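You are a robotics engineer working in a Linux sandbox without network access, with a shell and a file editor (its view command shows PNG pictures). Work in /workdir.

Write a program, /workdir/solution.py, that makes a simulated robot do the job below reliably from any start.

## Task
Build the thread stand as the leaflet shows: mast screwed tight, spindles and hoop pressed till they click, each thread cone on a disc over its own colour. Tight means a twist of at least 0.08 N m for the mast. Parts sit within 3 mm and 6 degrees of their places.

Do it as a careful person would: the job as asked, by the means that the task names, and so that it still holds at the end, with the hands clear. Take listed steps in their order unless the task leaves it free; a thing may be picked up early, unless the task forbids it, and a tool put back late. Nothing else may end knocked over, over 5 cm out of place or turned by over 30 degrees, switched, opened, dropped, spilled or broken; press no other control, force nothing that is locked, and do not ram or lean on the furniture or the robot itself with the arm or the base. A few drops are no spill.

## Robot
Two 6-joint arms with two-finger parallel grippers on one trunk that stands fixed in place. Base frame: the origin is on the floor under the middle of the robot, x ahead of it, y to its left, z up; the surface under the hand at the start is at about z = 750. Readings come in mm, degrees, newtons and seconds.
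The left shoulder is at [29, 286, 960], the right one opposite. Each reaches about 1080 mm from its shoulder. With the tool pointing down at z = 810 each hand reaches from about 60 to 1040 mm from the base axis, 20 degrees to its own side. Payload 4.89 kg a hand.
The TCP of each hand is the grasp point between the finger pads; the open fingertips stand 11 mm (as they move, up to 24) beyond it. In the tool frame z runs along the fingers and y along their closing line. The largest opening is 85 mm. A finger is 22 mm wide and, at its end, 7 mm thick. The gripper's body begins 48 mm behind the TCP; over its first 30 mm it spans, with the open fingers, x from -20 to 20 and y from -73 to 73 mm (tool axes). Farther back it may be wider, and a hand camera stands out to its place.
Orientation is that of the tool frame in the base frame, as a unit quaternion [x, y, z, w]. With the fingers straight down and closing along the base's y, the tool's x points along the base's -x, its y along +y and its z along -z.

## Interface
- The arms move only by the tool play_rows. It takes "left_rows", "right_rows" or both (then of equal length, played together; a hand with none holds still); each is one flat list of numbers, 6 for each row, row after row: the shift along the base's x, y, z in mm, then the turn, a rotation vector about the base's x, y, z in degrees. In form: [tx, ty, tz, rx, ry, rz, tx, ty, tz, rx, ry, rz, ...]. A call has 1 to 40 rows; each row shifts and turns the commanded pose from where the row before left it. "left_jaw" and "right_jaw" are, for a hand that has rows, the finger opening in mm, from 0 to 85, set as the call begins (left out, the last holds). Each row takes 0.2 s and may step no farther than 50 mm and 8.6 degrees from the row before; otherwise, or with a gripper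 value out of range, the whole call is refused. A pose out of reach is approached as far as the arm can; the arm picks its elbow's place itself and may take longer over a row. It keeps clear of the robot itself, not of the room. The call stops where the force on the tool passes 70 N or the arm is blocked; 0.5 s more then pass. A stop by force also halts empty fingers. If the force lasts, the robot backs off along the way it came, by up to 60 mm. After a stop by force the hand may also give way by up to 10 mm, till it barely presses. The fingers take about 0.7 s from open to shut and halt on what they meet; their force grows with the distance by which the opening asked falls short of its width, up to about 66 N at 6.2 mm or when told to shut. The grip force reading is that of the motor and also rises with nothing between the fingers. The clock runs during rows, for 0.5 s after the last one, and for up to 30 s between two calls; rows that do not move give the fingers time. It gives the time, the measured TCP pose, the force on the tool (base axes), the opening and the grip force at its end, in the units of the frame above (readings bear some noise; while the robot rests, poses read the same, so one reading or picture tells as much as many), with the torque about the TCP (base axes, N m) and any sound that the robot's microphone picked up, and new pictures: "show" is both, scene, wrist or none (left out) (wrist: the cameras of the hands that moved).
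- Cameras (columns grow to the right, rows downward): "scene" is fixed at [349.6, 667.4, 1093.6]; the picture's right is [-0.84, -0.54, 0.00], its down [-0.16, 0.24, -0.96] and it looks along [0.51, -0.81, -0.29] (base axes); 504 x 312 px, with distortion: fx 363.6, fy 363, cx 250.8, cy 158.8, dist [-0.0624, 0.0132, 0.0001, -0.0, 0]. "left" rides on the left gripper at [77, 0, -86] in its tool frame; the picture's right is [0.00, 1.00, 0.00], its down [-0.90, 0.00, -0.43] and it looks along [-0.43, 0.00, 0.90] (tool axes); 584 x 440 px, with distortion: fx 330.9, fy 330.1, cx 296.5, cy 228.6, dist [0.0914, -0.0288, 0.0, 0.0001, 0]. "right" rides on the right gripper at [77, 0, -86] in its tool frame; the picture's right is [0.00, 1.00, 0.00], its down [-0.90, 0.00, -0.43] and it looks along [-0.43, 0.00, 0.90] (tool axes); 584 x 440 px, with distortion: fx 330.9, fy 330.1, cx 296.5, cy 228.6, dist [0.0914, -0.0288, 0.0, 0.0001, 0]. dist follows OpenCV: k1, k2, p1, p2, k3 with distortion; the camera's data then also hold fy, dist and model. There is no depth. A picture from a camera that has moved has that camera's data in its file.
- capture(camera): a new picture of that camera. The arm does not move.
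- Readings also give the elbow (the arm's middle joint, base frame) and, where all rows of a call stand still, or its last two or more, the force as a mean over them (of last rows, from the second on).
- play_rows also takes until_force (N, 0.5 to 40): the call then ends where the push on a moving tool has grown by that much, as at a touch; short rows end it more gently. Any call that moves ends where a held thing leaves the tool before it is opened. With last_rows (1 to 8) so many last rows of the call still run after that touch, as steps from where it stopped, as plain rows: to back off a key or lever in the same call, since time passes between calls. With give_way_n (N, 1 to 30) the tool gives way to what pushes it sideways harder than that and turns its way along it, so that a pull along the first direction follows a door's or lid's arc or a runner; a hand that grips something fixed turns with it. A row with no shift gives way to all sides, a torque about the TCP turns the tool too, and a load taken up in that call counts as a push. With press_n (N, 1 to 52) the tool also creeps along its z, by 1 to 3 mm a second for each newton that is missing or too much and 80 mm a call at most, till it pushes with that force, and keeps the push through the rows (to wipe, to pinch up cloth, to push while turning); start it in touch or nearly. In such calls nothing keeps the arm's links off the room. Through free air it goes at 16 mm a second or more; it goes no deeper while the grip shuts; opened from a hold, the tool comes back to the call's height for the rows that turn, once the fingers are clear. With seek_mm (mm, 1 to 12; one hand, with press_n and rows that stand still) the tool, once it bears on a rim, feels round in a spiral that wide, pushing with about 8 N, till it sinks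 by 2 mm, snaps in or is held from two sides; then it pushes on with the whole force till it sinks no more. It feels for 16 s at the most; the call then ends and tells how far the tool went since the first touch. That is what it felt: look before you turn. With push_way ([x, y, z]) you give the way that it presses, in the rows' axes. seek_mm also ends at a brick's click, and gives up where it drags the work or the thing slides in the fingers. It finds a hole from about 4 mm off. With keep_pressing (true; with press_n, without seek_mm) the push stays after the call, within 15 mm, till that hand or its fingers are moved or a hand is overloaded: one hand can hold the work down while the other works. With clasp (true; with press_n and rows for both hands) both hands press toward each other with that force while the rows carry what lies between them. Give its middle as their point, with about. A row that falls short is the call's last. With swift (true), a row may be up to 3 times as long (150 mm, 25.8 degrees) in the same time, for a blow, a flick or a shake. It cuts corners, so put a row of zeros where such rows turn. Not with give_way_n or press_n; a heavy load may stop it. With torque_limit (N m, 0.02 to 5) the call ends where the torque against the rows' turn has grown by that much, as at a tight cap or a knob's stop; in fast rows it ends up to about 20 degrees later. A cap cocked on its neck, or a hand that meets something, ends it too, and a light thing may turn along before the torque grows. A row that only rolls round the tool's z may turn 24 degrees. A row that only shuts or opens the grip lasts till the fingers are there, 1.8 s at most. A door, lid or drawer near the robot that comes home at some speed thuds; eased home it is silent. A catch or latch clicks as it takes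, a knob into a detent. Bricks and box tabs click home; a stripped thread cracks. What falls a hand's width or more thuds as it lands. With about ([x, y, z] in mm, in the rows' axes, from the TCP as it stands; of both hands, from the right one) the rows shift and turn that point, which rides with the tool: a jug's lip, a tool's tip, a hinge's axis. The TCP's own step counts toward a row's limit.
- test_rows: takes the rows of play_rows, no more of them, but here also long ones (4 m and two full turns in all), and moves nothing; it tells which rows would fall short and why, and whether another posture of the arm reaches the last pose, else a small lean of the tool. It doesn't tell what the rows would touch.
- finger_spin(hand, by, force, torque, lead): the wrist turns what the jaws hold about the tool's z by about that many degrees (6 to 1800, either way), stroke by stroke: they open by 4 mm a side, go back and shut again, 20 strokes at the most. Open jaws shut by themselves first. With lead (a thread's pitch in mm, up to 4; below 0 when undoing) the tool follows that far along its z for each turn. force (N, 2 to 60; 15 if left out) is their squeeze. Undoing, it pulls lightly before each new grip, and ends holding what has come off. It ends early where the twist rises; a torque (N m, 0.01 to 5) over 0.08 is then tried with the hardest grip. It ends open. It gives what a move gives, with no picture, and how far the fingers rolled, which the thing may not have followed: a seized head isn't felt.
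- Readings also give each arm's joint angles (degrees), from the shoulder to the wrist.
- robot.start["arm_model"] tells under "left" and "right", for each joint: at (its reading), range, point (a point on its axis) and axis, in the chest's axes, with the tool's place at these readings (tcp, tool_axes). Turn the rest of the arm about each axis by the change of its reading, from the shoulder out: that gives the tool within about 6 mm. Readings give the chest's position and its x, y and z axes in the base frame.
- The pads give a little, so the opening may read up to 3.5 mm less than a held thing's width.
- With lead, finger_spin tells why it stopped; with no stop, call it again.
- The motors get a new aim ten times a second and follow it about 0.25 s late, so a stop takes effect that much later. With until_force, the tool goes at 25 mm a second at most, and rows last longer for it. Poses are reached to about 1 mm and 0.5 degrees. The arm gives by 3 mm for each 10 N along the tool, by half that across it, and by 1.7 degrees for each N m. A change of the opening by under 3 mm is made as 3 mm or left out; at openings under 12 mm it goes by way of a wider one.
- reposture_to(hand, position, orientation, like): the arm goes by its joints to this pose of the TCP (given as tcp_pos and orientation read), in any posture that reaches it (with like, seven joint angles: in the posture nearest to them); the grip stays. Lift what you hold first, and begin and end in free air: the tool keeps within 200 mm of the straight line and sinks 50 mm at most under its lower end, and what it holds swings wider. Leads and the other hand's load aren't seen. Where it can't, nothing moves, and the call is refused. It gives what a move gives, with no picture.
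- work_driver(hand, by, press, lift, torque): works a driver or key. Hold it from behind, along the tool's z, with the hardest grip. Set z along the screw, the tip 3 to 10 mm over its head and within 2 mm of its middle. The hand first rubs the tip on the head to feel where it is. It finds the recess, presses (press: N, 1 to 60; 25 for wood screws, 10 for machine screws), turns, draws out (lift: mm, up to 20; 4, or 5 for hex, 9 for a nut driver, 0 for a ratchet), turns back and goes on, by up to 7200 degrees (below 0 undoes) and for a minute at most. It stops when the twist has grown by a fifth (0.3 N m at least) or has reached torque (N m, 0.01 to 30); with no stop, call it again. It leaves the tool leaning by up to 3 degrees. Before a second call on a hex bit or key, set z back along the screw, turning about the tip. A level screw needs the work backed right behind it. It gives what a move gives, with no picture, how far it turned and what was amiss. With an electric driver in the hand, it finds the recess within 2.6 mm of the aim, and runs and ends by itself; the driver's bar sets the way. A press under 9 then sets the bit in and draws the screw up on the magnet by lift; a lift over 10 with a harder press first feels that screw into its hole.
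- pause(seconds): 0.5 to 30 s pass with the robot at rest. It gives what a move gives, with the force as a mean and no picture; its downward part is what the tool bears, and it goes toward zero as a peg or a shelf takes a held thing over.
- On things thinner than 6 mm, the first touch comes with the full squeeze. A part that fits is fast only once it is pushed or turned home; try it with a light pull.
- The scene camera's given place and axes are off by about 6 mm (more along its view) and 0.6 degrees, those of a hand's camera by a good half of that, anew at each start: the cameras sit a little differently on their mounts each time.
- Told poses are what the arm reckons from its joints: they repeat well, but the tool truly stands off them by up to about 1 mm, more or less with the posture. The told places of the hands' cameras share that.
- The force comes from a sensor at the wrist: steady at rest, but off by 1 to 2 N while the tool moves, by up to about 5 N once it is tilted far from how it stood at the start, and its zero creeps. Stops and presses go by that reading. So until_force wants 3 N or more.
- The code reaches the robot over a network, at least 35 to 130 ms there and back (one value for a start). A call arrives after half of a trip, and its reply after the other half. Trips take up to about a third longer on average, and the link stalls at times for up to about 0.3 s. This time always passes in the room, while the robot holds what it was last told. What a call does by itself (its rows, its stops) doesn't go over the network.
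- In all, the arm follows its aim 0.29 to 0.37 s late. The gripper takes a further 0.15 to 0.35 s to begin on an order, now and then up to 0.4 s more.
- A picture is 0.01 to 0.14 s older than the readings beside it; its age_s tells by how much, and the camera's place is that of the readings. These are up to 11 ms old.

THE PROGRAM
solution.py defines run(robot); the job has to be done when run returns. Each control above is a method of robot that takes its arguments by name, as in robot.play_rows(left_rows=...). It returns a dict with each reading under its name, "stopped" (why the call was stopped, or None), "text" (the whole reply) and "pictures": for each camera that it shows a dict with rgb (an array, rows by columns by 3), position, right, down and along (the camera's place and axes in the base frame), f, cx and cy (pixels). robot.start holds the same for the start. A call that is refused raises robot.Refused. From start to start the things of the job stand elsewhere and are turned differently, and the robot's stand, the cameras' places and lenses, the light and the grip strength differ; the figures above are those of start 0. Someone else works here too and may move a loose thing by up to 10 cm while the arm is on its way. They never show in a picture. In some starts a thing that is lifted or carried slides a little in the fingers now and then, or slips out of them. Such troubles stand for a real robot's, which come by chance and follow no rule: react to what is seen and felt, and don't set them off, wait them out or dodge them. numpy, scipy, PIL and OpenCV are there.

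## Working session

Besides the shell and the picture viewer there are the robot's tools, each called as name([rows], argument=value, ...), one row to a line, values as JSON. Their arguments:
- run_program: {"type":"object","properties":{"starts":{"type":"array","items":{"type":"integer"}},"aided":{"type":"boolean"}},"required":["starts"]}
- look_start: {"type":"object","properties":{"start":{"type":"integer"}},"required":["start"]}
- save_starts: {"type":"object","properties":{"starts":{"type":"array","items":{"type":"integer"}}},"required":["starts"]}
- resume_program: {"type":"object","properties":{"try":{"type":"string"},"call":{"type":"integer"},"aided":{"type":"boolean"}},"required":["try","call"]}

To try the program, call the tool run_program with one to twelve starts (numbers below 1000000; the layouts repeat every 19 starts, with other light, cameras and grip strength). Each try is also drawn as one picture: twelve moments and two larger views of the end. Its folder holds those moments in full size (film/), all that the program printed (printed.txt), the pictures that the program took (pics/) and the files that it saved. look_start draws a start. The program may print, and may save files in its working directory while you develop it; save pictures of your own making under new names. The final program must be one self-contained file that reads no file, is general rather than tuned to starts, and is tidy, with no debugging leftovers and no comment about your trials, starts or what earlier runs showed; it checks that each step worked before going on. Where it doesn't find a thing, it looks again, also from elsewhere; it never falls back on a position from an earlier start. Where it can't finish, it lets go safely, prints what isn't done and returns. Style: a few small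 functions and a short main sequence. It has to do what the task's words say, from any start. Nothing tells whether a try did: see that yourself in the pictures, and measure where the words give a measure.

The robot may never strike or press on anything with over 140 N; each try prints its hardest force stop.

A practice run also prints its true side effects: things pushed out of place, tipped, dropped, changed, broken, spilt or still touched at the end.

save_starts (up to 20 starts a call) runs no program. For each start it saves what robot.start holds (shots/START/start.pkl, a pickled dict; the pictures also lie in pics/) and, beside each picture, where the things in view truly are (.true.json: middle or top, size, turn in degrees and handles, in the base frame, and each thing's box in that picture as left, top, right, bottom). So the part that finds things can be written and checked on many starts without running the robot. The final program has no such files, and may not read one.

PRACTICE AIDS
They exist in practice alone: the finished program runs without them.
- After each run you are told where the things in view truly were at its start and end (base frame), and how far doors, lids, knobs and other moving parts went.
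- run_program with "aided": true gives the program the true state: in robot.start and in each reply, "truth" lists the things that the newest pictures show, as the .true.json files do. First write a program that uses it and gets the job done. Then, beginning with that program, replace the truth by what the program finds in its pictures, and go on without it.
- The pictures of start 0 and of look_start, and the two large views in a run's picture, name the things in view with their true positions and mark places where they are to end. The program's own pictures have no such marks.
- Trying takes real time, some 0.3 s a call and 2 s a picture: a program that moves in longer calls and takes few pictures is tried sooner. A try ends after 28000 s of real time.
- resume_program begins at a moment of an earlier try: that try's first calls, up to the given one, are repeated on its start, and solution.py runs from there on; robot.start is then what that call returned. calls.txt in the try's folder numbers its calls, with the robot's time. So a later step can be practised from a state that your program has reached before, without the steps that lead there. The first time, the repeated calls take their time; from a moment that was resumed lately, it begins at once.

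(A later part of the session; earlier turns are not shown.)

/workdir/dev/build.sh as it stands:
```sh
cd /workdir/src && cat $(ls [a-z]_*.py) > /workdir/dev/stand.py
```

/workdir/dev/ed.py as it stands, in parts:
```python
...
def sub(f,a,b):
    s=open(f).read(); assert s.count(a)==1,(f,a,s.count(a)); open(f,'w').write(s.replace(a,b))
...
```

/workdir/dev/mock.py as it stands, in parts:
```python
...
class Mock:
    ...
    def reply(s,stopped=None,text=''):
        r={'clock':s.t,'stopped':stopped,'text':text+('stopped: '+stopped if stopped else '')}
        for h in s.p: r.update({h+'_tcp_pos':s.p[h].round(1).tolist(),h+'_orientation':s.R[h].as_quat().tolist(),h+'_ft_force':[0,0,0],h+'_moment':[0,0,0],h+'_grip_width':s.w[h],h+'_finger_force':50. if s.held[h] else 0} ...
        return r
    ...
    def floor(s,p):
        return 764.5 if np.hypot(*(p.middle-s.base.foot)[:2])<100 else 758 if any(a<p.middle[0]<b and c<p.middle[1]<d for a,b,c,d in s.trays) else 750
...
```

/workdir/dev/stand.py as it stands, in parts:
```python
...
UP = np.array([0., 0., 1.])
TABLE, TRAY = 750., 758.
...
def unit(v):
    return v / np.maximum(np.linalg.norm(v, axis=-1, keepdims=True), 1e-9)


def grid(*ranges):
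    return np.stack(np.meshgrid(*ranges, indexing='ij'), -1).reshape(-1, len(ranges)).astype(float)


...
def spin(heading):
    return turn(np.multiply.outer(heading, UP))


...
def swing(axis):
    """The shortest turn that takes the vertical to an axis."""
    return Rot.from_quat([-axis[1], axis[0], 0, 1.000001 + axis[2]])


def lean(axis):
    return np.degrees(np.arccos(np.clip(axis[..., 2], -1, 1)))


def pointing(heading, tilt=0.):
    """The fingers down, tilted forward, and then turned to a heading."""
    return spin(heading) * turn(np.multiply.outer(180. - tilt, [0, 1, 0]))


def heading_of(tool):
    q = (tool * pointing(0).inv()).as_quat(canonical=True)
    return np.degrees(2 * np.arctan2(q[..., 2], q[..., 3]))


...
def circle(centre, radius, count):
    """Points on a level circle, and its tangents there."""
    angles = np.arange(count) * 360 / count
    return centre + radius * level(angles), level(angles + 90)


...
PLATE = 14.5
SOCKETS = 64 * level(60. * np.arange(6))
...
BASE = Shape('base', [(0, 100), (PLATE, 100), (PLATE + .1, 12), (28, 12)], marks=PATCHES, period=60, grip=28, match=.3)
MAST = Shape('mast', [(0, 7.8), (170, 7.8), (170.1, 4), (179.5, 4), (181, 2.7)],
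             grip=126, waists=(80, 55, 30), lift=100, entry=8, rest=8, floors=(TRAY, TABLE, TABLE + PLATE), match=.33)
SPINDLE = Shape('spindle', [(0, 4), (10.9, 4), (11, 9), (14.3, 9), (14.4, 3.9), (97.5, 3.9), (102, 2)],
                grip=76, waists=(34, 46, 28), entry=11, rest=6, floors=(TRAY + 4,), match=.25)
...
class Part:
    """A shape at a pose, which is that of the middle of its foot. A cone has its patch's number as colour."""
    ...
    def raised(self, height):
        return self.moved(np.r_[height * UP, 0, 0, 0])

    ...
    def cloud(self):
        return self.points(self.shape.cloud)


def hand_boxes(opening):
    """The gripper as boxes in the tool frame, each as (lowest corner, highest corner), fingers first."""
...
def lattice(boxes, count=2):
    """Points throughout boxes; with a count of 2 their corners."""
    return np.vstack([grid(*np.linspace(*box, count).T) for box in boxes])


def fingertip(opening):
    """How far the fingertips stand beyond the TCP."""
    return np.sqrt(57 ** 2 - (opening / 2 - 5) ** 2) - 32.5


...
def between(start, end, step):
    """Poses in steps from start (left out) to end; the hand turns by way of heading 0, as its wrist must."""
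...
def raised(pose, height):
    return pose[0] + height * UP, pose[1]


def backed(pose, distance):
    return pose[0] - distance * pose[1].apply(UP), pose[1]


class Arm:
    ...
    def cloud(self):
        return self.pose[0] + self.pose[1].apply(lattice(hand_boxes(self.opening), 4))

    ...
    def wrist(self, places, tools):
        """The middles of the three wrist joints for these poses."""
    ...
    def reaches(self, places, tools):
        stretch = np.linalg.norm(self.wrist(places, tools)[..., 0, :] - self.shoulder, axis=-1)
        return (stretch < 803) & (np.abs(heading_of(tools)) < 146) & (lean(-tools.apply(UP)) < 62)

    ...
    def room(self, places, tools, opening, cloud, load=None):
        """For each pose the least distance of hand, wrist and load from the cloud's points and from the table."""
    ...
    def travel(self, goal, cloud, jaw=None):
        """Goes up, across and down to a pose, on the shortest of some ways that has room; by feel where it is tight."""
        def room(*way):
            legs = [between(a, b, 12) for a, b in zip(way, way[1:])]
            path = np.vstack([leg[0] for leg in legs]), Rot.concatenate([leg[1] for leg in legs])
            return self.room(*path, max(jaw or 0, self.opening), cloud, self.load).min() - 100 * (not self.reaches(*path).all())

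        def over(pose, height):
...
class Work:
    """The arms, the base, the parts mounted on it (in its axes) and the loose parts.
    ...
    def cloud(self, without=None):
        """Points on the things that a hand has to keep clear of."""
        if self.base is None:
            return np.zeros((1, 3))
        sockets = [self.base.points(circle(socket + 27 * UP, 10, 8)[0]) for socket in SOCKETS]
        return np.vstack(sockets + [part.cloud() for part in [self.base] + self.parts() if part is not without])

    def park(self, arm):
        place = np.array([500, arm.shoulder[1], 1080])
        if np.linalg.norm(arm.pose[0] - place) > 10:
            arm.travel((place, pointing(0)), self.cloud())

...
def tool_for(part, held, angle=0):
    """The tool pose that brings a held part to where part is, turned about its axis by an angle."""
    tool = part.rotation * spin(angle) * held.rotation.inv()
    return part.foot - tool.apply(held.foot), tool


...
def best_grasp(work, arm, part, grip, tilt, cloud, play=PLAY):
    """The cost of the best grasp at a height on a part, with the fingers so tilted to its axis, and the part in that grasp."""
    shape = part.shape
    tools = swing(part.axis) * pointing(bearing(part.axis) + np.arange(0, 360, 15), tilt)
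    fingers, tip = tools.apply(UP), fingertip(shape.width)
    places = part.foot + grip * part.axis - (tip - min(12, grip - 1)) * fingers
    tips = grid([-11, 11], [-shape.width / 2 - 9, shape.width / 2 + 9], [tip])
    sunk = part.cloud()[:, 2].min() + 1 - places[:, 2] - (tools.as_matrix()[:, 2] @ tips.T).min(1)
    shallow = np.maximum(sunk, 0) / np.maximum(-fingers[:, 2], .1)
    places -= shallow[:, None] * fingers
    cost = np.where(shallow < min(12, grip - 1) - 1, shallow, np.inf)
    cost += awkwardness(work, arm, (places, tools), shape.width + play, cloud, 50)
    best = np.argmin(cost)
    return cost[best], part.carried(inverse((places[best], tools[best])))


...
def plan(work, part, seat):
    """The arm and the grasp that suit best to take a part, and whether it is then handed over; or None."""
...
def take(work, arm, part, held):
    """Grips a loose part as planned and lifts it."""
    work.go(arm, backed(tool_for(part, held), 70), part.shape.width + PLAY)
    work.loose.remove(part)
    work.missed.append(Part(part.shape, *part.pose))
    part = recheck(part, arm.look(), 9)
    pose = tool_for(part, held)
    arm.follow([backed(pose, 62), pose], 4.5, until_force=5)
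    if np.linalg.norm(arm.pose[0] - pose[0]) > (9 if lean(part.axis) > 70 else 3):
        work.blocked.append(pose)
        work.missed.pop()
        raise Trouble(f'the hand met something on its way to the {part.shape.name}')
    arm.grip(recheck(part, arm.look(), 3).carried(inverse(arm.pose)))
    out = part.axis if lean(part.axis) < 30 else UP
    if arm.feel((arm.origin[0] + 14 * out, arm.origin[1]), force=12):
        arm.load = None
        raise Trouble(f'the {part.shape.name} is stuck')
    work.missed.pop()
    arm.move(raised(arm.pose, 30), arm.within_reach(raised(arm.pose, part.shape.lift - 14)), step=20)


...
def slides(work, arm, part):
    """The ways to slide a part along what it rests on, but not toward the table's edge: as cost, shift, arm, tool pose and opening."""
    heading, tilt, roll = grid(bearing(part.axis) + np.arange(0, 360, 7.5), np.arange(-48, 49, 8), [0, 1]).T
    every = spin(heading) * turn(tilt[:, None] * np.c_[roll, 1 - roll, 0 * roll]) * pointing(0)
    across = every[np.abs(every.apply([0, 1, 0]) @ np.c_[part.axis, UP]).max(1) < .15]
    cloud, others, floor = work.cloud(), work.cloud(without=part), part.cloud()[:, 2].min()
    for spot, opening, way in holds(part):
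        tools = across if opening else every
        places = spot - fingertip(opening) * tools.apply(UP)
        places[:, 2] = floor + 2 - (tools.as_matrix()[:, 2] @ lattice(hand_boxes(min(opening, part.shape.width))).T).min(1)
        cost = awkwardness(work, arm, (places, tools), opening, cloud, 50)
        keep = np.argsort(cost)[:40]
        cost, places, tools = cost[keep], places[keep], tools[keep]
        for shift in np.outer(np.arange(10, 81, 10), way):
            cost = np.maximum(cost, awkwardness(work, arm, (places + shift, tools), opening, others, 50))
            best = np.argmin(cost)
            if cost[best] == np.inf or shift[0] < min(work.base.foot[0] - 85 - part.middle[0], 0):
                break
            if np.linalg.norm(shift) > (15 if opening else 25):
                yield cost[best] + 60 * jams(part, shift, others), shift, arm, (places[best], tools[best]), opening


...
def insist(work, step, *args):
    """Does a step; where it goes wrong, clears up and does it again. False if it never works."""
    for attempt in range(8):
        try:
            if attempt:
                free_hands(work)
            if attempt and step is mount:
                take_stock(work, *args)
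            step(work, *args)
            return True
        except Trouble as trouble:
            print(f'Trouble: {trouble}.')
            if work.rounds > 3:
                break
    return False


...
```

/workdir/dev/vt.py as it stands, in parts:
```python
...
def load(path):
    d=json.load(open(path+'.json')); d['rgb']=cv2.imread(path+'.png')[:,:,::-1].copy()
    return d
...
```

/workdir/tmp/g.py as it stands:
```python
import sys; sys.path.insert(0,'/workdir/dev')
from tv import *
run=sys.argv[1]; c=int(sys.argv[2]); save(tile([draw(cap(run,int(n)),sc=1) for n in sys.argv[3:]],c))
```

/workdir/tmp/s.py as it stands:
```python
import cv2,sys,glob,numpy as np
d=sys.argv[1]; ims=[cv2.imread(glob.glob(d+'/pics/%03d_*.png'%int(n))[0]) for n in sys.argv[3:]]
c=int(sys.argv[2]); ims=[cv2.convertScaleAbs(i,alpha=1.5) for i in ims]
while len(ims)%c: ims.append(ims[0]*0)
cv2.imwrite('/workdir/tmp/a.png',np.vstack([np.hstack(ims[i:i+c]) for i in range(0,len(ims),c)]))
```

View /workdir/runs/035_start168/film.png

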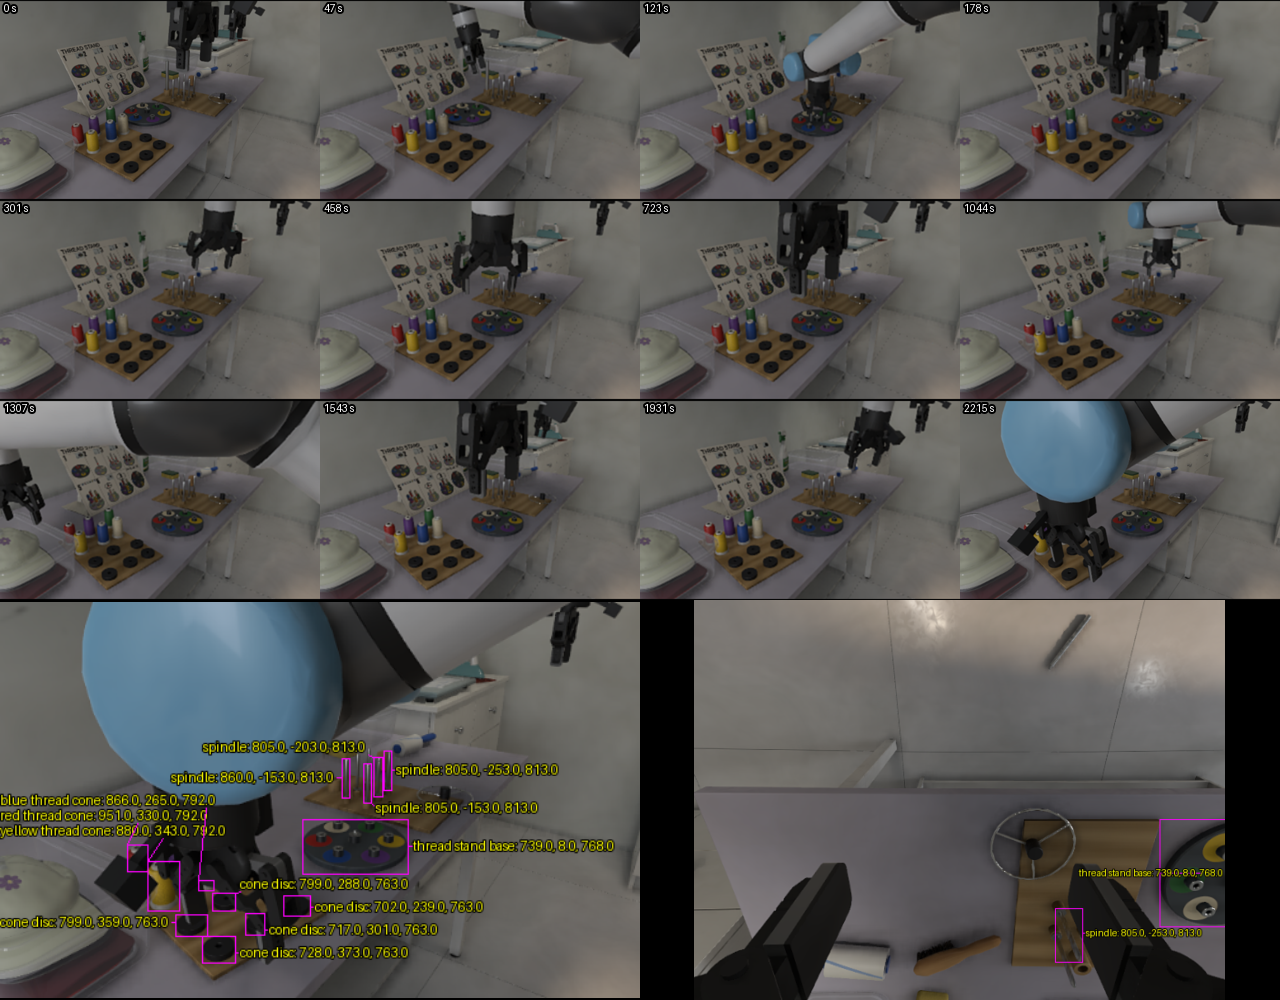

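```bash
cd /workdir; dev/v '035_start150' 'row 30' 0 26 6 190
```

```text
 #126 t467 r rows=5 jaw=0 [737.0 -101.4 995.1] h46 l0 F [0.1 -0.1 -0.2] w 0.0 36.5 
PRINT Trouble: the spindle slipped out of the fingers.
 #127 t470 r rows=6 jaw=16.0 [737.0 -101.5 995.1] h46 l0 F [0.1 -0.3 0.0] w 16.0 0.2 
 #128 t472 r rows=6 [736.6 -101.4 1065.5] h46 l0 F [-0.5 0.3 -0.1] w 16.0 0.0 
 #129 t475 r rows=12 jaw=85.0 [558.9 -81.6 1055.1] h0 l2 F [-0.2 -0.1 0.5] w 85.2 0.1 
#130 check_base True base[686.1 -81.7 750.0] l0 h-33 err[1.1 -1.7 0.0] m0.74 
 #131 t479 r rows=12 jaw=85.0 [680.0 -15.1 1021.0] h-45 l10 F [0.0 0.1 -0.6] w 85.2 0.0 
#132  #133 t482 r rows=14 jaw=85.0 [711.0 -101.6 1065.7] h-0 l7 F [0.1 0.2 0.5] w 85.2 0.1 
#134  #135 t486 r rows=14 jaw=85.0 [679.9 -187.4 1020.9] h45 l9 F [-0.7 -0.1 0.7] w 85.2 0.1 
#136 find_parts spindle 1/2
 spindle[768.3 -242.4 762.0] l0 h0 err[52.3 100.6 0.0] m0.42[0.46, 0.24, 0.35] (8.2s)
lying_rods spindle[710.3 -84.3 765.9] l90 h0 err[3.0 8.6 -5.1] | spindle[939.9 -249.1 754.4] l85 h0 err[196.6 -82.6 -58.1] | spindle[691.9 -125.8 810.5] l115 h0 err[-6.2 -39.1 18.0] | spindl
 #137 t503 r rows=23 jaw=85.0 [696.4 15.3 919.8] h-70 l4 F [0.3 -0.3 -0.3] w 85.2 0.2 
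#138  #139 t507 r rows=17 jaw=85.0 [623.0 -34.1 901.4] h0 l19 F [-0.3 0.1 -0.3] w 85.2 0.1 
#140  #141 t510 r rows=13 jaw=85.0 [711.8 -33.3 1007.6] h0 l17 F [-0.2 -0.1 0.7] w 85.2 0.1 
#142  #143 t515 r rows=18 jaw=85.0 [685.1 -110.1 971.5] h70 l5 F [0.2 0.4 0.9] w 85.2 0.2 
#144 settle_rod spindle[706.8 -93.7 774.1] l94 h-0 err[0.9 -1.0 -0.0] m0.54[0.24, 0.03, 0.58] axis[0.08, 0.99, -0.06] (7.7s)
plan spindle[706.8 -93.7 774.1] l94 h-0 err[0.9 -1.0 -0.0] -> right held [-32.8 0.0 30.2] t75 side 
 #145 t530 r rows=32 jaw=23.8 [707.0 -29.0 969.2] h-96 l19 F [-0.5 0.5 2.7] w 25.2 1.9 ['row 30: the force on the tool passed its limit at 80 N (the readings are from after the stop)']
PRINT Trouble: the right hand did not get to its place: row 30: the force on the tool passed its limit at 80 N (the readings are from after the stop).
 #146 t533 r rows=6 jaw=41.2 [709.7 -29.0 968.8] h-96 l19 F [0.3 -0.5 -1.2] w 40.8 0.0 
 #147 t535 r rows=6 [712.1 -7.7 1032.0] h-95 l19 F [0.6 -0.2 -0.8] w 40.8 0.0 
 #148 t540 r rows=20 jaw=85.0 [561.2 -80.9 1056.4] h0 l3 F [0.5 -0.3 0.5] w 85.2 0.0 
#149 check_base True base[699.2 -44.6 750.0] l0 h-58 err[2.2 -1.6 -3.0] m0.66 
```

```bash
cd /workdir; for r in 157 161 164; do echo == $r; grep -E 'INJECT|PRINT|^plan' runs/035_start$r/log.txt | cut -c1-130 | sed 's/  */ /g' | head -42; done
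```

```text
== 157
plan mast[ 886.1 -248.1 758.0] l0 h0 -> right held [ 0.0 0.0 138.4] t0 
plan spindle[ 764.8 -198.7 762.0] l0 h-0 err[-0.2 1.3 0.0] -> right held [-0.0 0.0 88.5] t0 
plan spindle[ 765.0 -248.8 762.0] l0 h-0 err[0.0 1.2 0.0] -> right held [-0.0 0.0 88.5] t0 
plan spindle[ 765.4 -298.8 762.0] l0 h0 err[0.4 1.2 0.0] -> right held [-0.0 -0.0 88.5] t0 
INJECT spindle 12 18
PRINT Trouble: the right hand did not get to its place: the held thing left the tool.
INJECT spindle 12 19
PRINT Trouble: the spindle slipped out of the fingers.
PRINT Trouble: the spindle is not on its seat.
plan spindle[697.9 12.6 783.4] l100 h-0 err[ 0.9 0.3 -0.1] -> left held [-27.0 -0.0 8.7] t105 side (0.6s)
PRINT Trouble: the spindle slipped out of the fingers.
plan spindle[720.8 -0.8 774.2] l94 h-0 err[ 0.2 -0.2 -0.4] -> None 
plan spindle[734.7 18.7 774.2] l94 h-0 err[14.1 19.3 -0.4] -> None 
plan spindle[706.8 -20.4 774.2] l94 h-0 err[-13.7 -19.8 -0.4] -> None 
plan spindle[711.5 -13.8 774.2] l94 h-0 err[ -9.1 -13.3 -0.4] -> None 
plan spindle[739.3 25.2 774.2] l94 h-0 err[18.8 25.8 -0.4] -> None 
plan spindle[702.2 -26.9 774.2] l94 h-0 err[-18.4 -26.3 -0.4] -> None 
plan spindle[697.5 -33.4 774.2] l94 h-0 err[-23.0 -32.8 -0.4] -> None 
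plan spindle[744.0 31.7 774.2] l94 h-0 err[23.4 32.3 -0.4] -> None 
plan spindle[692.9 -39.9 774.2] l94 h-0 err[-27.7 -39.3 -0.4] -> None 
plan spindle[748.6 38.3 774.2] l94 h-0 err[28.1 38.8 -0.4] -> None 
plan spindle[688.2 -46.4 774.2] l94 h-0 err[-32.3 -45.8 -0.4] -> None 
plan spindle[753.3 44.8 774.2] l94 h-0 err[32.7 45.4 -0.4] -> None 
plan spindle[683.6 -52.9 774.2] l94 h-0 err[-37.0 -52.3 -0.4] -> right held [-46.0 0.0 18.7] t90 side 
PRINT Trouble: the spindle had to be slid out.
plan spindle[680.3 -63.6 774.9] l98 h-0 err[-0.4 0.9 -0.2] -> right held [-34.0 0.0 14.4] t90 side 
PRINT Trouble: the spindle has slid in the fingers.
INJECT spindle 1 13
PRINT Trouble: the spindle slipped out of the fingers.
plan spindle[756.6 80.3 767.0] l93 h-0 err[ 7.2 13.7 -6.7] -> None 
plan spindle[761.4 95.5 767.0] l93 h-0 err[12.0 29.0 -6.7] -> left held [28.0 0.0 18.0] t90 side (0.5s)
PRINT Trouble: the spindle had to be slid out.
plan spindle[674.7 -38.2 774.1] l93 h-0 err[0.6 1.2 0.1] -> None 
plan spindle[689.2 -19.2 774.1] l93 h-0 err[15.2 20.3 0.1] -> None 
plan spindle[694.1 -12.8 774.1] l93 h-0 err[20.0 26.6 0.1] -> None 
plan spindle[684.4 -25.5 774.1] l93 h-0 err[10.3 13.9 0.1] -> None 
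plan spindle[699.0 -6.5 774.1] l93 h-0 err[24.9 33.0 0.1] -> None 
plan spindle[660.1 -57.3 774.1] l93 h-0 err[-14.0 -17.9 0.1] -> None 
plan spindle[655.2 -63.7 774.1] l93 h-0 err[-18.8 -24.2 0.1] -> None 
plan spindle[664.9 -51.0 774.1] l93 h-0 err[ -9.1 -11.5 0.1] -> right held [30.0 0.0 6.1] t118 side 
PRINT Trouble: the spindle had to be slid out.
plan spindle[666.7 -41.6 773.9] l93 h-0 err[ 0.3 0.8 -0.1] -> None 
== 161
plan mast[ 937.3 -199.0 758.0] l0 h-0 -> right held [ 17.5 0.0 137.2] t8 
plan spindle[ 816.5 -198.9 762.0] l0 h0 err[1.5 1.1 0.0] -> right held [ 0.0 0.0 88.5] t0 
INJECT spindle 12 21
PRINT Trouble: the spindle slipped out of the fingers.
PRINT Trouble: the spindle is not on its seat.
plan spindle[782.8 58.4 774.5] l98 h0 err[-0.9 -0.5 -0.4] -> left held [-34.0 0.0 17.7] t90 side 
PRINT Trouble: the fingers did not get hold of the spindle.
plan spindle[790.4 60.7 773.8] l97 h-0 err[-1.2 -0.8 -0.2] -> left held [-34.0 0.0 18.6] t90 side 
PRINT Trouble: the spindle has slid in the fingers.
INJECT spindle 1 20
PRINT Trouble: the spindle slipped out of the fingers.
plan spindle[742.6 59.5 775.4] l96 h0 err[ 0.3 -0.5 0.7] -> left held [34.0 -0.0 22.1] t90 side 
PRINT Trouble: the fingers did not get hold of the spindle.
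== 164
plan mast[ 784.8 -200.3 758.0] l0 h0 -> right held [ 0.0 0.0 138.4] t0 
plan spindle[ 664.7 -199.6 762.0] l0 h-0 err[-0.3 0.4 0.0] -> right held [-0.0 0.0 88.5] t0 
plan spindle[ 664.7 -249.7 762.0] l0 h0 err[-0.3 0.3 0.0] -> right held [-0.0 -0.0 88.5] t0 
plan spindle[ 664.8 -149.4 762.0] l0 h0 err[-0.2 0.6 0.0] -> right held [-0.0 -0.0 88.5] t0 
INJECT spindle 12 18
PRINT Trouble: the spindle slipped out of the fingers.
PRINT Trouble: the spindle is not on its seat.
plan spindle[616.0 62.6 791.8] l113 h-0 err[ 1.2 0.2 -0.2] -> left held [34.0 -0.0 12.5] t90 side (0.5s)
plan spindle[ 719.8 -249.9 762.0] l0 h0 err[ 27.8 -237.9 -4.0] -> right held [ 0.0 0.0 88.5] t0 
INJECT spindle 11 18
PRINT Trouble: the spindle slipped out of the fingers.
plan spindle[ 720.0 -199.8 762.0] l0 h0 err[ 28.0 -187.8 -4.0] -> right held [-0.0 0.0 88.5] t0 
plan spindle[ 720.2 -149.8 762.0] l0 h0 err[ 29.2 -137.8 -4.0] -> right held [-0.0 0.0 88.5] t0 
INJECT spindle 8 14
PRINT Trouble: the spindle slipped out of the fingers.
PRINT Trouble: the spindle is not on its seat.
```

```bash
cd /workdir; grep -nE '^ *(144|145|146)\b' runs/035_start150/calls.txt | cut -c1-2500; grep -E 'INJECT|PRINT|^plan' runs/035_start150/log.txt | cut -c1-130 | sed 's/  */ /g' | head -12; cat runs/035_start150/printed.txt | head -30 | cut -c1-250
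```

```text
144:144 515.2 s capture
145:145 529.9 s play_rows
146:146 533.1 s play_rows
plan mast[ 835.2 -289.0 758.0] l0 h0 -> right held [ 0.0 0.0 138.4] t0 
plan spindle[ 712.8 -244.3 762.0] l0 h0 err[ 0.8 -1.3 0.0] -> right held [-0.0 0.0 88.5] t0 
plan spindle[ 714.9 -294.3 762.0] l0 h0 err[ 0.9 -1.3 0.0] -> right held [ 0.0 0.0 88.5] t0 
INJECT spindle 16 28
PRINT Trouble: the spindle slipped out of the fingers.
plan spindle[706.8 -93.7 774.1] l94 h-0 err[ 0.9 -1.0 -0.0] -> right held [-32.8 0.0 30.2] t75 side 
PRINT Trouble: the right hand did not get to its place: stopped in row 30 (right hand): the force on the tool passed its limit at 
plan spindle[734.8 -75.4 775.9] l91 h0 err[ 1.3 -1.5 0.5] -> None 
plan spindle[740.3 -60.3 775.9] l91 h0 err[ 6.8 13.6 0.5] -> right held [44.4 0.0 32.3] t75 side 
PRINT Trouble: the spindle had to be slid out.
plan spindle[740.6 -57.2 775.8] l91 h0 err[1.1 0.7 0.6] -> right held [46.0 0.0 20.8] t90 side 
INJECT spindle 11 25
t467 Trouble: the spindle slipped out of the fingers.
t530 Trouble: the right hand did not get to its place: stopped in row 30 (right hand): the force on the tool passed its limit at 80 N (the readings are from after the stop); the commanded pose is now the measured one.
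t629 Trouble: the spindle had to be slid out.
t759 Trouble: the spindle slipped out of the fingers.
t875 Trouble: the spindle had to be slid out.
t939 Trouble: the spindle is not where it was.
t1050 Trouble: the spindle had to be slid out.
t1122 Trouble: the hand met something on its way to the spindle.
t1122 Not mounted: spindle, spindle, spindle, spindle, spindle.
```

```bash
cd /workdir; dev/py tmp/g.py 035_start150 2 138 140 144 149
```

```text
(no output)
```

View /workdir/tmp/a.png

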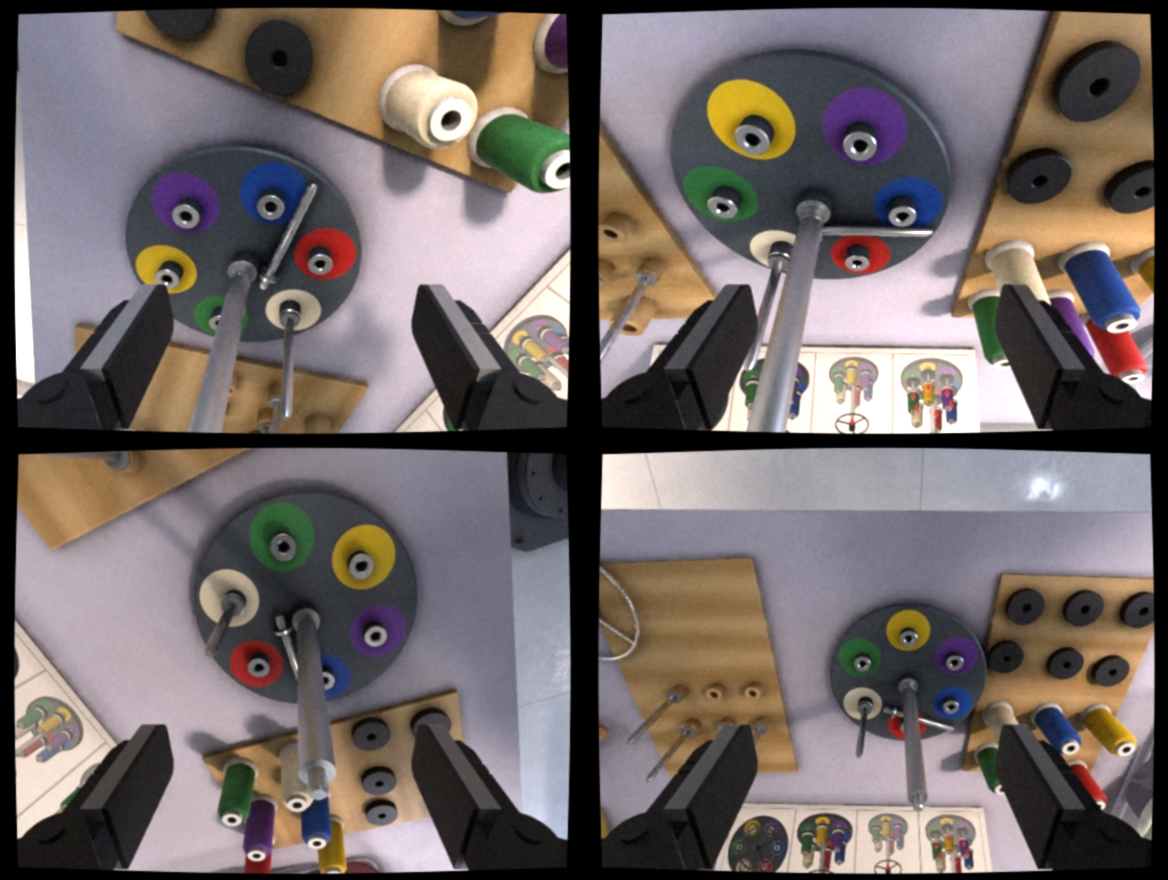

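```bash
cd /workdir; cat > tmp/q.py <<'E'
import sys; sys.path.insert(0,'/workdir/dev')
from tv import *
import pickle
st=pickle.load(open('/workdir/shots/0/start.pkl','rb'))
class R: start=st
w=Work(R); a=w.arms[0]
w.base=Part(BASE,[686.1,-81.7,750],spin(-33))
w.mounted=[Part(MAST,28*UP),Part(SPINDLE,SOCKETS[0]+16*UP)]
rod=Part(SPINDLE,[706.8,-93.7,774.1],swing(unit(np.array([.08,.99,-.06])))); w.loose=[rod]; w.layout=np.array([[600,-400],[1000,400]])
o=plan(w,rod,Part(SPINDLE,SOCKETS[1]+16*UP)); print(o[0].side,o[1].foot)
goal=backed(tool_for(rod,o[1]),70); print(goal[0],heading_of(goal[1]),lean(-goal[1].apply(UP)))
a.reply=dict(st); a.reply['right_tcp_pos']=[685.1,-110.1,971.5]; a.reply['right_orientation']=pointing(70,4.5).as_quat(); a.reply['right_grip_width']=85
def move(*way,**k):
    print(k); last=a.pose; n=0
    for p in way:
        P,T=between(last,p,35); last=p
        for x,t,r,r2 in zip(P,T,a.room(P,T,85,w.cloud()),a.room(P,T,24,w.cloud())): n+=1; print(n,x,'%.0f'%heading_of(t),'%.1f %.1f'%(r,r2),a.wrist(x,t).round().tolist() if n>22 else '')
        n+=2
a.move=move
a.travel(goal,w.cloud(),23.8)
E
dev/py tmp/q.py
```

```text
right [-32.84   0.    30.27]
[711.87 -31.01 858.82] -94.6199234816604 18.456866391118247
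{'jaw': 23.8}
1 [ 686.22 -106.8   971.5 ] 63 29.5 3.6 
2 [ 687.33 -103.51  971.5 ] 56 26.3 0.0 
3 [ 688.45 -100.21  971.5 ] 49 24.9 0.0 
4 [689.56 -96.92 971.5 ] 43 24.9 0.0 
5 [690.68 -93.62 971.5 ] 36 25.9 0.0 
6 [691.79 -90.33 971.5 ] 29 27.7 0.0 
7 [692.91 -87.03 971.5 ] 22 29.7 0.0 
8 [694.02 -83.74 971.5 ] 15 32.2 0.0 
9 [695.14 -80.44 971.5 ] 8 35.3 2.6 
10 [696.25 -77.14 971.5 ] 1 35.5 2.1 
11 [697.37 -73.85 971.5 ] -5 31.5 0.7 
12 [698.48 -70.55 971.5 ] -12 27.3 0.0 
13 [699.6  -67.26 971.5 ] -19 23.4 0.0 
14 [700.71 -63.96 971.5 ] -26 19.9 0.0 
15 [701.83 -60.67 971.5 ] -33 16.9 0.0 
16 [702.94 -57.37 971.5 ] -40 14.5 2.3 
17 [704.06 -54.08 971.5 ] -47 12.9 3.5 
18 [705.17 -50.78 971.5 ] -53 12.4 5.2 
19 [706.29 -47.49 971.5 ] -60 13.6 7.5 
20 [707.41 -44.19 971.5 ] -67 16.8 9.6 
21 [708.52 -40.89 971.5 ] -74 21.7 12.8 
22 [709.64 -37.6  971.5 ] -81 27.8 17.1 
23 [710.75 -34.3  971.5 ] -88 34.5 21.9 [[683.0, -119.0, 1218.0], [627.0, -5.0, 1218.0], [716.0, 38.0, 1202.0]]
24 [711.87 -31.01 971.5 ] -95 41.1 27.1 [[686.0, -112.0, 1218.0], [630.0, 2.0, 1218.0], [718.0, 45.0, 1201.0]]
27 [711.87 -31.01 943.33] -95 37.4 27.2 [[686.0, -112.0, 1190.0], [630.0, 2.0, 1190.0], [718.0, 45.0, 1173.0]]
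28 [711.87 -31.01 915.16] -95 37.3 27.0 [[686.0, -112.0, 1162.0], [630.0, 2.0, 1162.0], [718.0, 45.0, 1145.0]]
29 [711.87 -31.01 886.99] -95 32.9 26.8 [[686.0, -112.0, 1133.0], [630.0, 2.0, 1133.0], [718.0, 45.0, 1117.0]]
30 [711.87 -31.01 858.82] -95 20.2 20.2 [[686.0, -112.0, 1105.0], [630.0, 2.0, 1105.0], [718.0, 45.0, 1088.0]]
```

```bash
cd /workdir; dev/v '035_start161' 'did not get hold' 0 9 2 170; echo; dev/v '035_start161' 'did not get hold' 1 9 26 170; grep -E '^lying_rods|^settle_rod' runs/035_start161/log.txt | tail -22 | cut -c1-200 | sed 's/  */ /g' | head -8
```

```text
settle_rod spindle[782.8 58.4 774.5] l98 h0 err[-0.9 -0.5 -0.4] m0.36[0.18, -0.15, 0.29] axis[-0.31, 0.94, -0.13] (6.9s)
plan spindle[782.8 58.4 774.5] l98 h0 err[-0.9 -0.5 -0.4] -> left held [-34.0 0.0 17.7] t90 side 
 #195 t723 l rows=33 jaw=23.8 [747.6 94.7 853.6] h-71 l17 F [0.2 1.0 1.5] w 24.4 0.1 
#196 recheck spindle[782.8 58.6 774.5] l98 h0 err[-0.9 -0.4 -0.4] d[0.0 0.2] m0.50 
 #197 t727 l uf=5 rows=20 [766.4 91.8 792.5] h-71 l17 F [-0.4 1.7 1.9] w 24.4 0.4 ["row 19: touch; the commanded pose now lies on the row's line, as far along as the tool
#198 recheck spindle[783.2 58.4 774.5] l98 h0 err[-0.5 -0.5 -0.4] d[0.3 -0.2] m0.50 
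 #199 t729 l rows=6 jaw=0.0 [766.6 91.8 796.0] h-71 l17 F [-1.1 0.7 2.2] w 0.0 45.5 ['row 2: the held thing left the tool']
PRINT Trouble: the fingers did not get hold of the spindle.
 #200 t732 l rows=6 jaw=16.0 [766.7 91.8 796.0] h-71 l17 F [-0.9 0.3 0.9] w 16.1 0.1 
 #201 t734 l rows=6 [746.0 94.6 862.5] h-71 l17 F [-0.2 0.3 0.6] w 16.1 0.1 

settle_rod spindle[742.6 59.5 775.4] l96 h0 err[0.3 -0.5 0.7] m0.50[0.19, 0.44, 0.38] axis[0.94, 0.34, -0.11] (7.1s)
plan spindle[742.6 59.5 775.4] l96 h0 err[0.3 -0.5 0.7] -> left held [34.0 -0.0 22.1] t90 side 
 #436 t1413 l rows=20 jaw=23.8 [767.7 116.5 850.7] h22 l30 F [-0.3 0.7 0.9] w 23.9 0.0 
#437 recheck spindle[742.7 59.6 775.4] l96 h0 err[0.4 -0.3 0.7] d[0.1 0.1] m0.49 
 #438 t1417 l uf=5 rows=20 [772.4 84.3 794.4] h21 l31 F [-0.4 2.4 0.5] w 23.9 0.0 ["row 19: touch; the commanded pose now lies on the row's line, as far along as the tool
#439 recheck spindle[742.5 59.9 775.4] l96 h0 err[-0.8 0.0 0.7] d[-0.2 0.3] m0.47 
 #440 t1420 l rows=6 jaw=0.0 [772.3 84.5 794.8] h21 l31 F [-0.6 2.2 1.8] w 0.0 48.3 
PRINT Trouble: the fingers did not get hold of the spindle.
 #441 t1422 l rows=6 jaw=16.0 [772.4 84.6 794.8] h21 l31 F [-0.9 1.7 0.7] w 16.1 0.0 
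 #442 t1424 l rows=6 [767.5 120.3 853.8] h21 l31 F [-0.9 1.6 0.8] w 16.1 0.0 
 #443 t1428 l rows=17 jaw=85.0 [607.0 13.0 1056.5] h0 l3 F [-0.4 1.3 -0.5] w 85.1 0.1 
#444 check_base True base[733.2 13.1 750.0] l0 h33 err[-0.8 -1.9 0.0] m0.76 
 #445 t1432 l rows=13 jaw=85.0 [711.5 206.4 1020.4] h-45 l9 F [-0.5 0.5 0.6] w 85.1 0.0 
#446  #447 t1436 l rows=14 jaw=85.0 [741.6 120.1 1065.4] h0 l8 F [-0.4 1.3 0.7] w 85.1 0.2 
#448  #449 t1440 l rows=14 jaw=85.0 [711.2 34.0 1021.4] h45 l10 F [-0.6 0.9 -0.1] w 85.1 0.0 
#450 find_parts spindle 0/1
 (8.2s)
lying_rods spindle[728.4 56.1 782.8] l100 h0 err[-14.8 -4.4 5.0] | spindle[726.6 245.6 782.0] l105 h0 err[-59.3 218.6 -0.2] (2.7s)
 #451 t1456 l rows=23 jaw=85.0 [714.4 342.9 922.5] h-70 l4 F [-1.2 1.1 -0.1] w 85.1 0.2 
#452  #453 t1460 l rows=17 jaw=85.0 [642.3 294.6 904.3] h-0 l19 F [-0.4 0.7 0.9] w 85.1 0.1 
#454  #455 t1463 l rows=10 jaw=85.0 [742.0 294.9 931.2] h-0 l18 F [-0.8 0.0 1.3] w 85.1 0.1 
#456  #457 t1468 l rows=17 jaw=85.0 [714.0 245.7 922.6] h70 l5 F [0.0 0.0 0.4] w 85.1 0.1 
#458 settle_rod spindle[726.7 363.4 758.1] l91 h-0 err[-65.9 236.4 -11.5] m0.27[0.29, -0.26, -0.42] axis[-0.03, -1.0, -0.01] (6.5s)
 #459 t1480 l rows=23 jaw=85.0 [796.8 99.9 1020.6] h-45 l9 F [-1.0 0.9 -0.2] w 85.1 0.1 
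#460  #461 t1483 l rows=14 jaw=85.0 [765.5 46.1 1066.1] h-0 l7 F [-0.8 1.0 0.3] w 85.1 0.1 
settle_rod spindle[725.4 359.6 772.5] l94 h0 err[-68.0 232.8 0.0] m0.28[0.29, -0.23, -0.29] axis[-0.05, -1.0, -0.07] (6.6s)
lying_rods spindle[726.5 57.1 782.0] l105 h0 err[-16.9 -6.1 -0.2] | spindle[670.2 144.3 756.5] l85 h0 err[-120.8 119.1 -8.1] | spindle[595.2 57.9 768.8] l100 h0 err[-195.8 32.1 -9.1] | spin
settle_rod spindle[665.8 139.0 775.8] l99 h0 err[-123.7 113.2 -1.7] m0.30[0.27, 0.02, -0.06] axis[0.03, 0.99, -0.16] (6.4s)
settle_rod spindle[593.3 7.1 760.5] l90 h-0 err[-197.4 -17.9 -8.6] m0.17[-0.16, -0.22, 0.1] axis[0.01, 1.0, -0.0] (6.7s)
settle_rod spindle[577.6 83.2 824.2] l108 h-0 err[-209.6 -41.2 39.5] m0.20[-0.12, -0.31, -0.02] axis[0.07, -0.95, -0.31] (7.0s)
settle_rod spindle[ 750.1 -175.8 759.3] l89 h-0 err[-115.9 -23.4 -53.0] m0.21[0.01, 0.32, 0.17] axis[-1.0, 0.05, 0.01] (6.4s)
lying_rods spindle[723.1 55.9 785.1] l105 h0 err[-20.3 -7.4 2.9] | spindle[733.2 247.3 755.5] l85 h0 err[-57.8 222.1 -9.1] | spindle[668.1 154.4 763.3] l95 h0 err[-120.2 129.1 -10.1] | spindle[
settle_rod spindle[724.5 363.4 758.1] l91 h0 err[-67.1 236.4 -11.9] m0.27[0.28, -0.22, -0.41] axis[-0.01, -1.0, -0.02] (6.5s)
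```

```bash
cd /workdir; mkdir -p old/ctx9; cp src/*.py old/ctx9/; cat dev/ed.py; cat > tmp/e.py <<'E'
import sys; sys.path.insert(0,'/workdir/dev')
from ed import *
sub(E,"""            return self.room(*path, max(jaw or 0, self.opening), cloud, self.load).min() - 100 * (not self.reaches(*path).all())
""","""            openings = {self.opening, self.opening if jaw is None else jaw}
            return min(self.room(*path, opening, cloud, self.load).min() for opening in openings) - 100 * (not self.reaches(*path).all())
""")
sub(F,"""circle(socket + 27 * UP, 10, 8)[0]""","""circle(socket + 27 * UP, 10, 16)[0]""")
sub(F,"""    def park(self, arm):""","""    def floor(self, part):
        \"\"\"How low fingers may go beside a part.\"\"\"
        is_over_base = np.hypot(*(part.middle - self.base.foot)[:2]) < BASE.radius
        return max(part.cloud()[:, 2].min(), TABLE + PLATE * is_over_base)

    def park(self, arm):""")
sub(F,"""    tips = grid([-11, 11], [-shape.width / 2 - 9, shape.width / 2 + 9], [tip])
    sunk = part.cloud()[:, 2].min() + 1 - places[:, 2] - (tools.as_matrix()[:, 2] @ tips.T).min(1)
""","""    tips = lattice([box for opening in (shape.width, shape.width + play) for box in hand_boxes(opening)[:8:4]])
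    sunk = work.floor(part) + .5 - places[:, 2] - (tools.as_matrix()[:, 2] @ tips.T).min(1)
""")
sub(F,"""work.cloud(), work.cloud(without=part), part.cloud()[:, 2].min()""","""work.cloud(), work.cloud(without=part), work.floor(part)""")
sub(F,"""    work.missed.pop()
    arm.move(raised(arm.pose, 30)""","""    work.missed.clear()
    arm.move(raised(arm.pose, 30)""")
sub(F,"for attempt in range(8):","for attempt in range(12):")
E
dev/py tmp/e.py; sh dev/build.sh; dev/py -c "
import sys; sys.path.insert(0,'dev')
from stand import *
print(hand_boxes(24)[:8])" 2>&1 | tail -24; cat dev/p4.py | head -50
```

```text
A,B,C,D,E,F=('/workdir/src/%s.py'%n for n in ('a_head','b_parts','c_see','d_find','e_arm','f_job'))
def sub(f,a,b):
    s=open(f).read(); assert s.count(a)==1,(f,a,s.count(a)); open(f,'w').write(s.replace(a,b))
def put(f,start,end,text):
    s=open(f).read(); a=s.index(start); b=s.index(end,a+1); open(f,'w').write(s[:a]+text+s[b:])
[[[-11.          12.          12.06854249]
  [ 11.          21.          24.06854249]]

 [[-11.         -21.          12.06854249]
  [ 11.         -12.          24.06854249]]

 [[-11.          12.         -13.93145751]
  [ 11.          26.          12.06854249]]

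 [[-11.         -26.         -13.93145751]
  [ 11.         -12.          12.06854249]]

 [[-19.          15.         -33.93145751]
  [ 19.          43.         -13.93145751]]

 [[-19.         -43.         -33.93145751]
  [ 19.         -15.         -13.93145751]]

 [[-19.          15.         -62.        ]
  [ 19.          55.2        -33.93145751]]

 [[-19.         -55.2        -62.        ]
  [ 19.         -15.         -33.93145751]]]
from p2 import *
sh={'spindle':SPINDLE,'disc':DISC,'cone':CONE}[sys.argv[1]]; out=[]
class Stop(Exception): pass
def go(w,arm,pose,opening):
    f=sys._getframe(1).f_locals; raise Stop(f['shift'],opening)
Work.go=go
def solve(w,p,seat):
    s=''
    for step in range(3):
        w.loose=[p]
        if plan(w,p,seat): s+='.'; break
        try: slide_out(w,p,seat); s+='X'; break
        except Stop as e: shift,o=e.args
        j=jams(p,shift,w.cloud(without=p)); s+='%s%d%s '%('pinch' if o else 'push',round(np.linalg.norm(shift)),'J'*int(j)); p=p.moved(np.r_[shift,0,0,0])
    return s
if sys.argv[2]=='0':
    w=Work(R); w.base=Part(BASE,[676.1,-92.7,750],spin(27)); w.layout=np.array([[480,-380],[900,380]])
    w.mounted=[Part(MAST,28*UP)]+[Part(SPINDLE,s+16*UP) for k,s in enumerate(SOCKETS) if k!=4]; seat=Part(SPINDLE,SOCKETS[4]+16*UP)
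    for f,a in (([636,-93,775],[.9,.42,-.07]),([634,-79,775],[.89,.44,-.07]),([649,-87.6,775],[.87,.49,-.07]),([651,-90.5,775],[.65,.75,-.07]),([647.7,-87.5,775],[.9,.42,-.07])): print(solve(w,Part(SPINDLE,f,swing(unit(np.array(a)))),seat))
for w,p,seat,k,r in cases(sh,int(sys.argv[2]),int(sys.argv[4]),int(sys.argv[3])):
    t=time.time(); s=solve(w,p,seat); print(s if s=='.' else '[k%d r%d %s %.0fs]'%(k,r,s,time.time()-t),end='',flush=True)
```

```bash
cd /workdir; cat > tmp/e.py <<'E'
import sys; sys.path.insert(0,'/workdir/dev')
from ed import *
sub(F,"[:8:4]","[:2]")
sub(F,"""    def floor(self, part):
        \"\"\"How low fingers may go beside a part.\"\"\"
        is_over_base = np.hypot(*(part.middle - self.base.foot)[:2]) < BASE.radius
""","""    def floor(self, part, spot):
        \"\"\"How low the fingers may go at a spot beside a part.\"\"\"
        is_over_base = np.hypot(*(spot - self.base.foot)[:2]) < BASE.radius
""")
sub(F,"""    fingers, tip = tools.apply(UP), fingertip(shape.width)
    places = part.foot + grip * part.axis - (tip - min(12, grip - 1)) * fingers
""","""    fingers, spot = tools.apply(UP), part.foot + grip * part.axis
    places = spot - (fingertip(shape.width) - min(12, grip - 1)) * fingers
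""")
sub(F,"work.floor(part) + .5","work.floor(part, spot) + .5")
sub(F,"""    cloud, others, floor = work.cloud(), work.cloud(without=part), work.floor(part)
""","""    cloud, others = work.cloud(), work.cloud(without=part)
""")
sub(F,"places[:, 2] = floor + 2 - (tools.as_matrix()[:, 2] @ lattice(hand_boxes(min(opening, part.shape.width))).T).min(1)","places[:, 2] = work.floor(part, spot) + 2 - (tools.as_matrix()[:, 2] @ lattice(hand_boxes(opening)).T).min(1)")
E
dev/py tmp/e.py; sh dev/build.sh; timeout 500 dev/py dev/p4.py spindle 24 90 1; echo; echo '{"drop":{"disc":[2,7],"cone":[2,7],"hoop":[1,1]},"late":0.3,"limit":3600,"seed":1,"wide":0.15}' > dev/conf.json; cat solution.py
```

```text
..[k4 r22 push30 pinch40 pinch80J  49s].[k0 r80 pinch20 . 11s].[k5 r73 pinch40 . 14s][k4 r29 push30J push80 pinch20J  48s].[k3 r60 pinch50 . 18s][k3 r47 push70 . 18s][k2 r79 push30 . 15s][k5 r31 push40 pinch40 . 36s][k0 r82 pinch20 . 11s].[k4 r34 push70 . 15s][k0 r73 push30 . 9s][k0 r22 push40J . 9s][k4 r70 pinch20 . 14s][k2 r47 push40 . 15s][k2 r88 push30J pinch20J . 26s][k2 r41 push60 . 11s][k1 r72 pinch20 . 9s].
import sys; sys.path.insert(0,'/workdir/dev')
from harness import run
```

```bash
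cd /workdir; echo '{"drop":{"disc":[2,7],"cone":[2,7],"hoop":[1,1]},"late":0,"limit":3600,"seed":1,"wide":0.15}' > dev/conf.json
```

```text
(no output)
```

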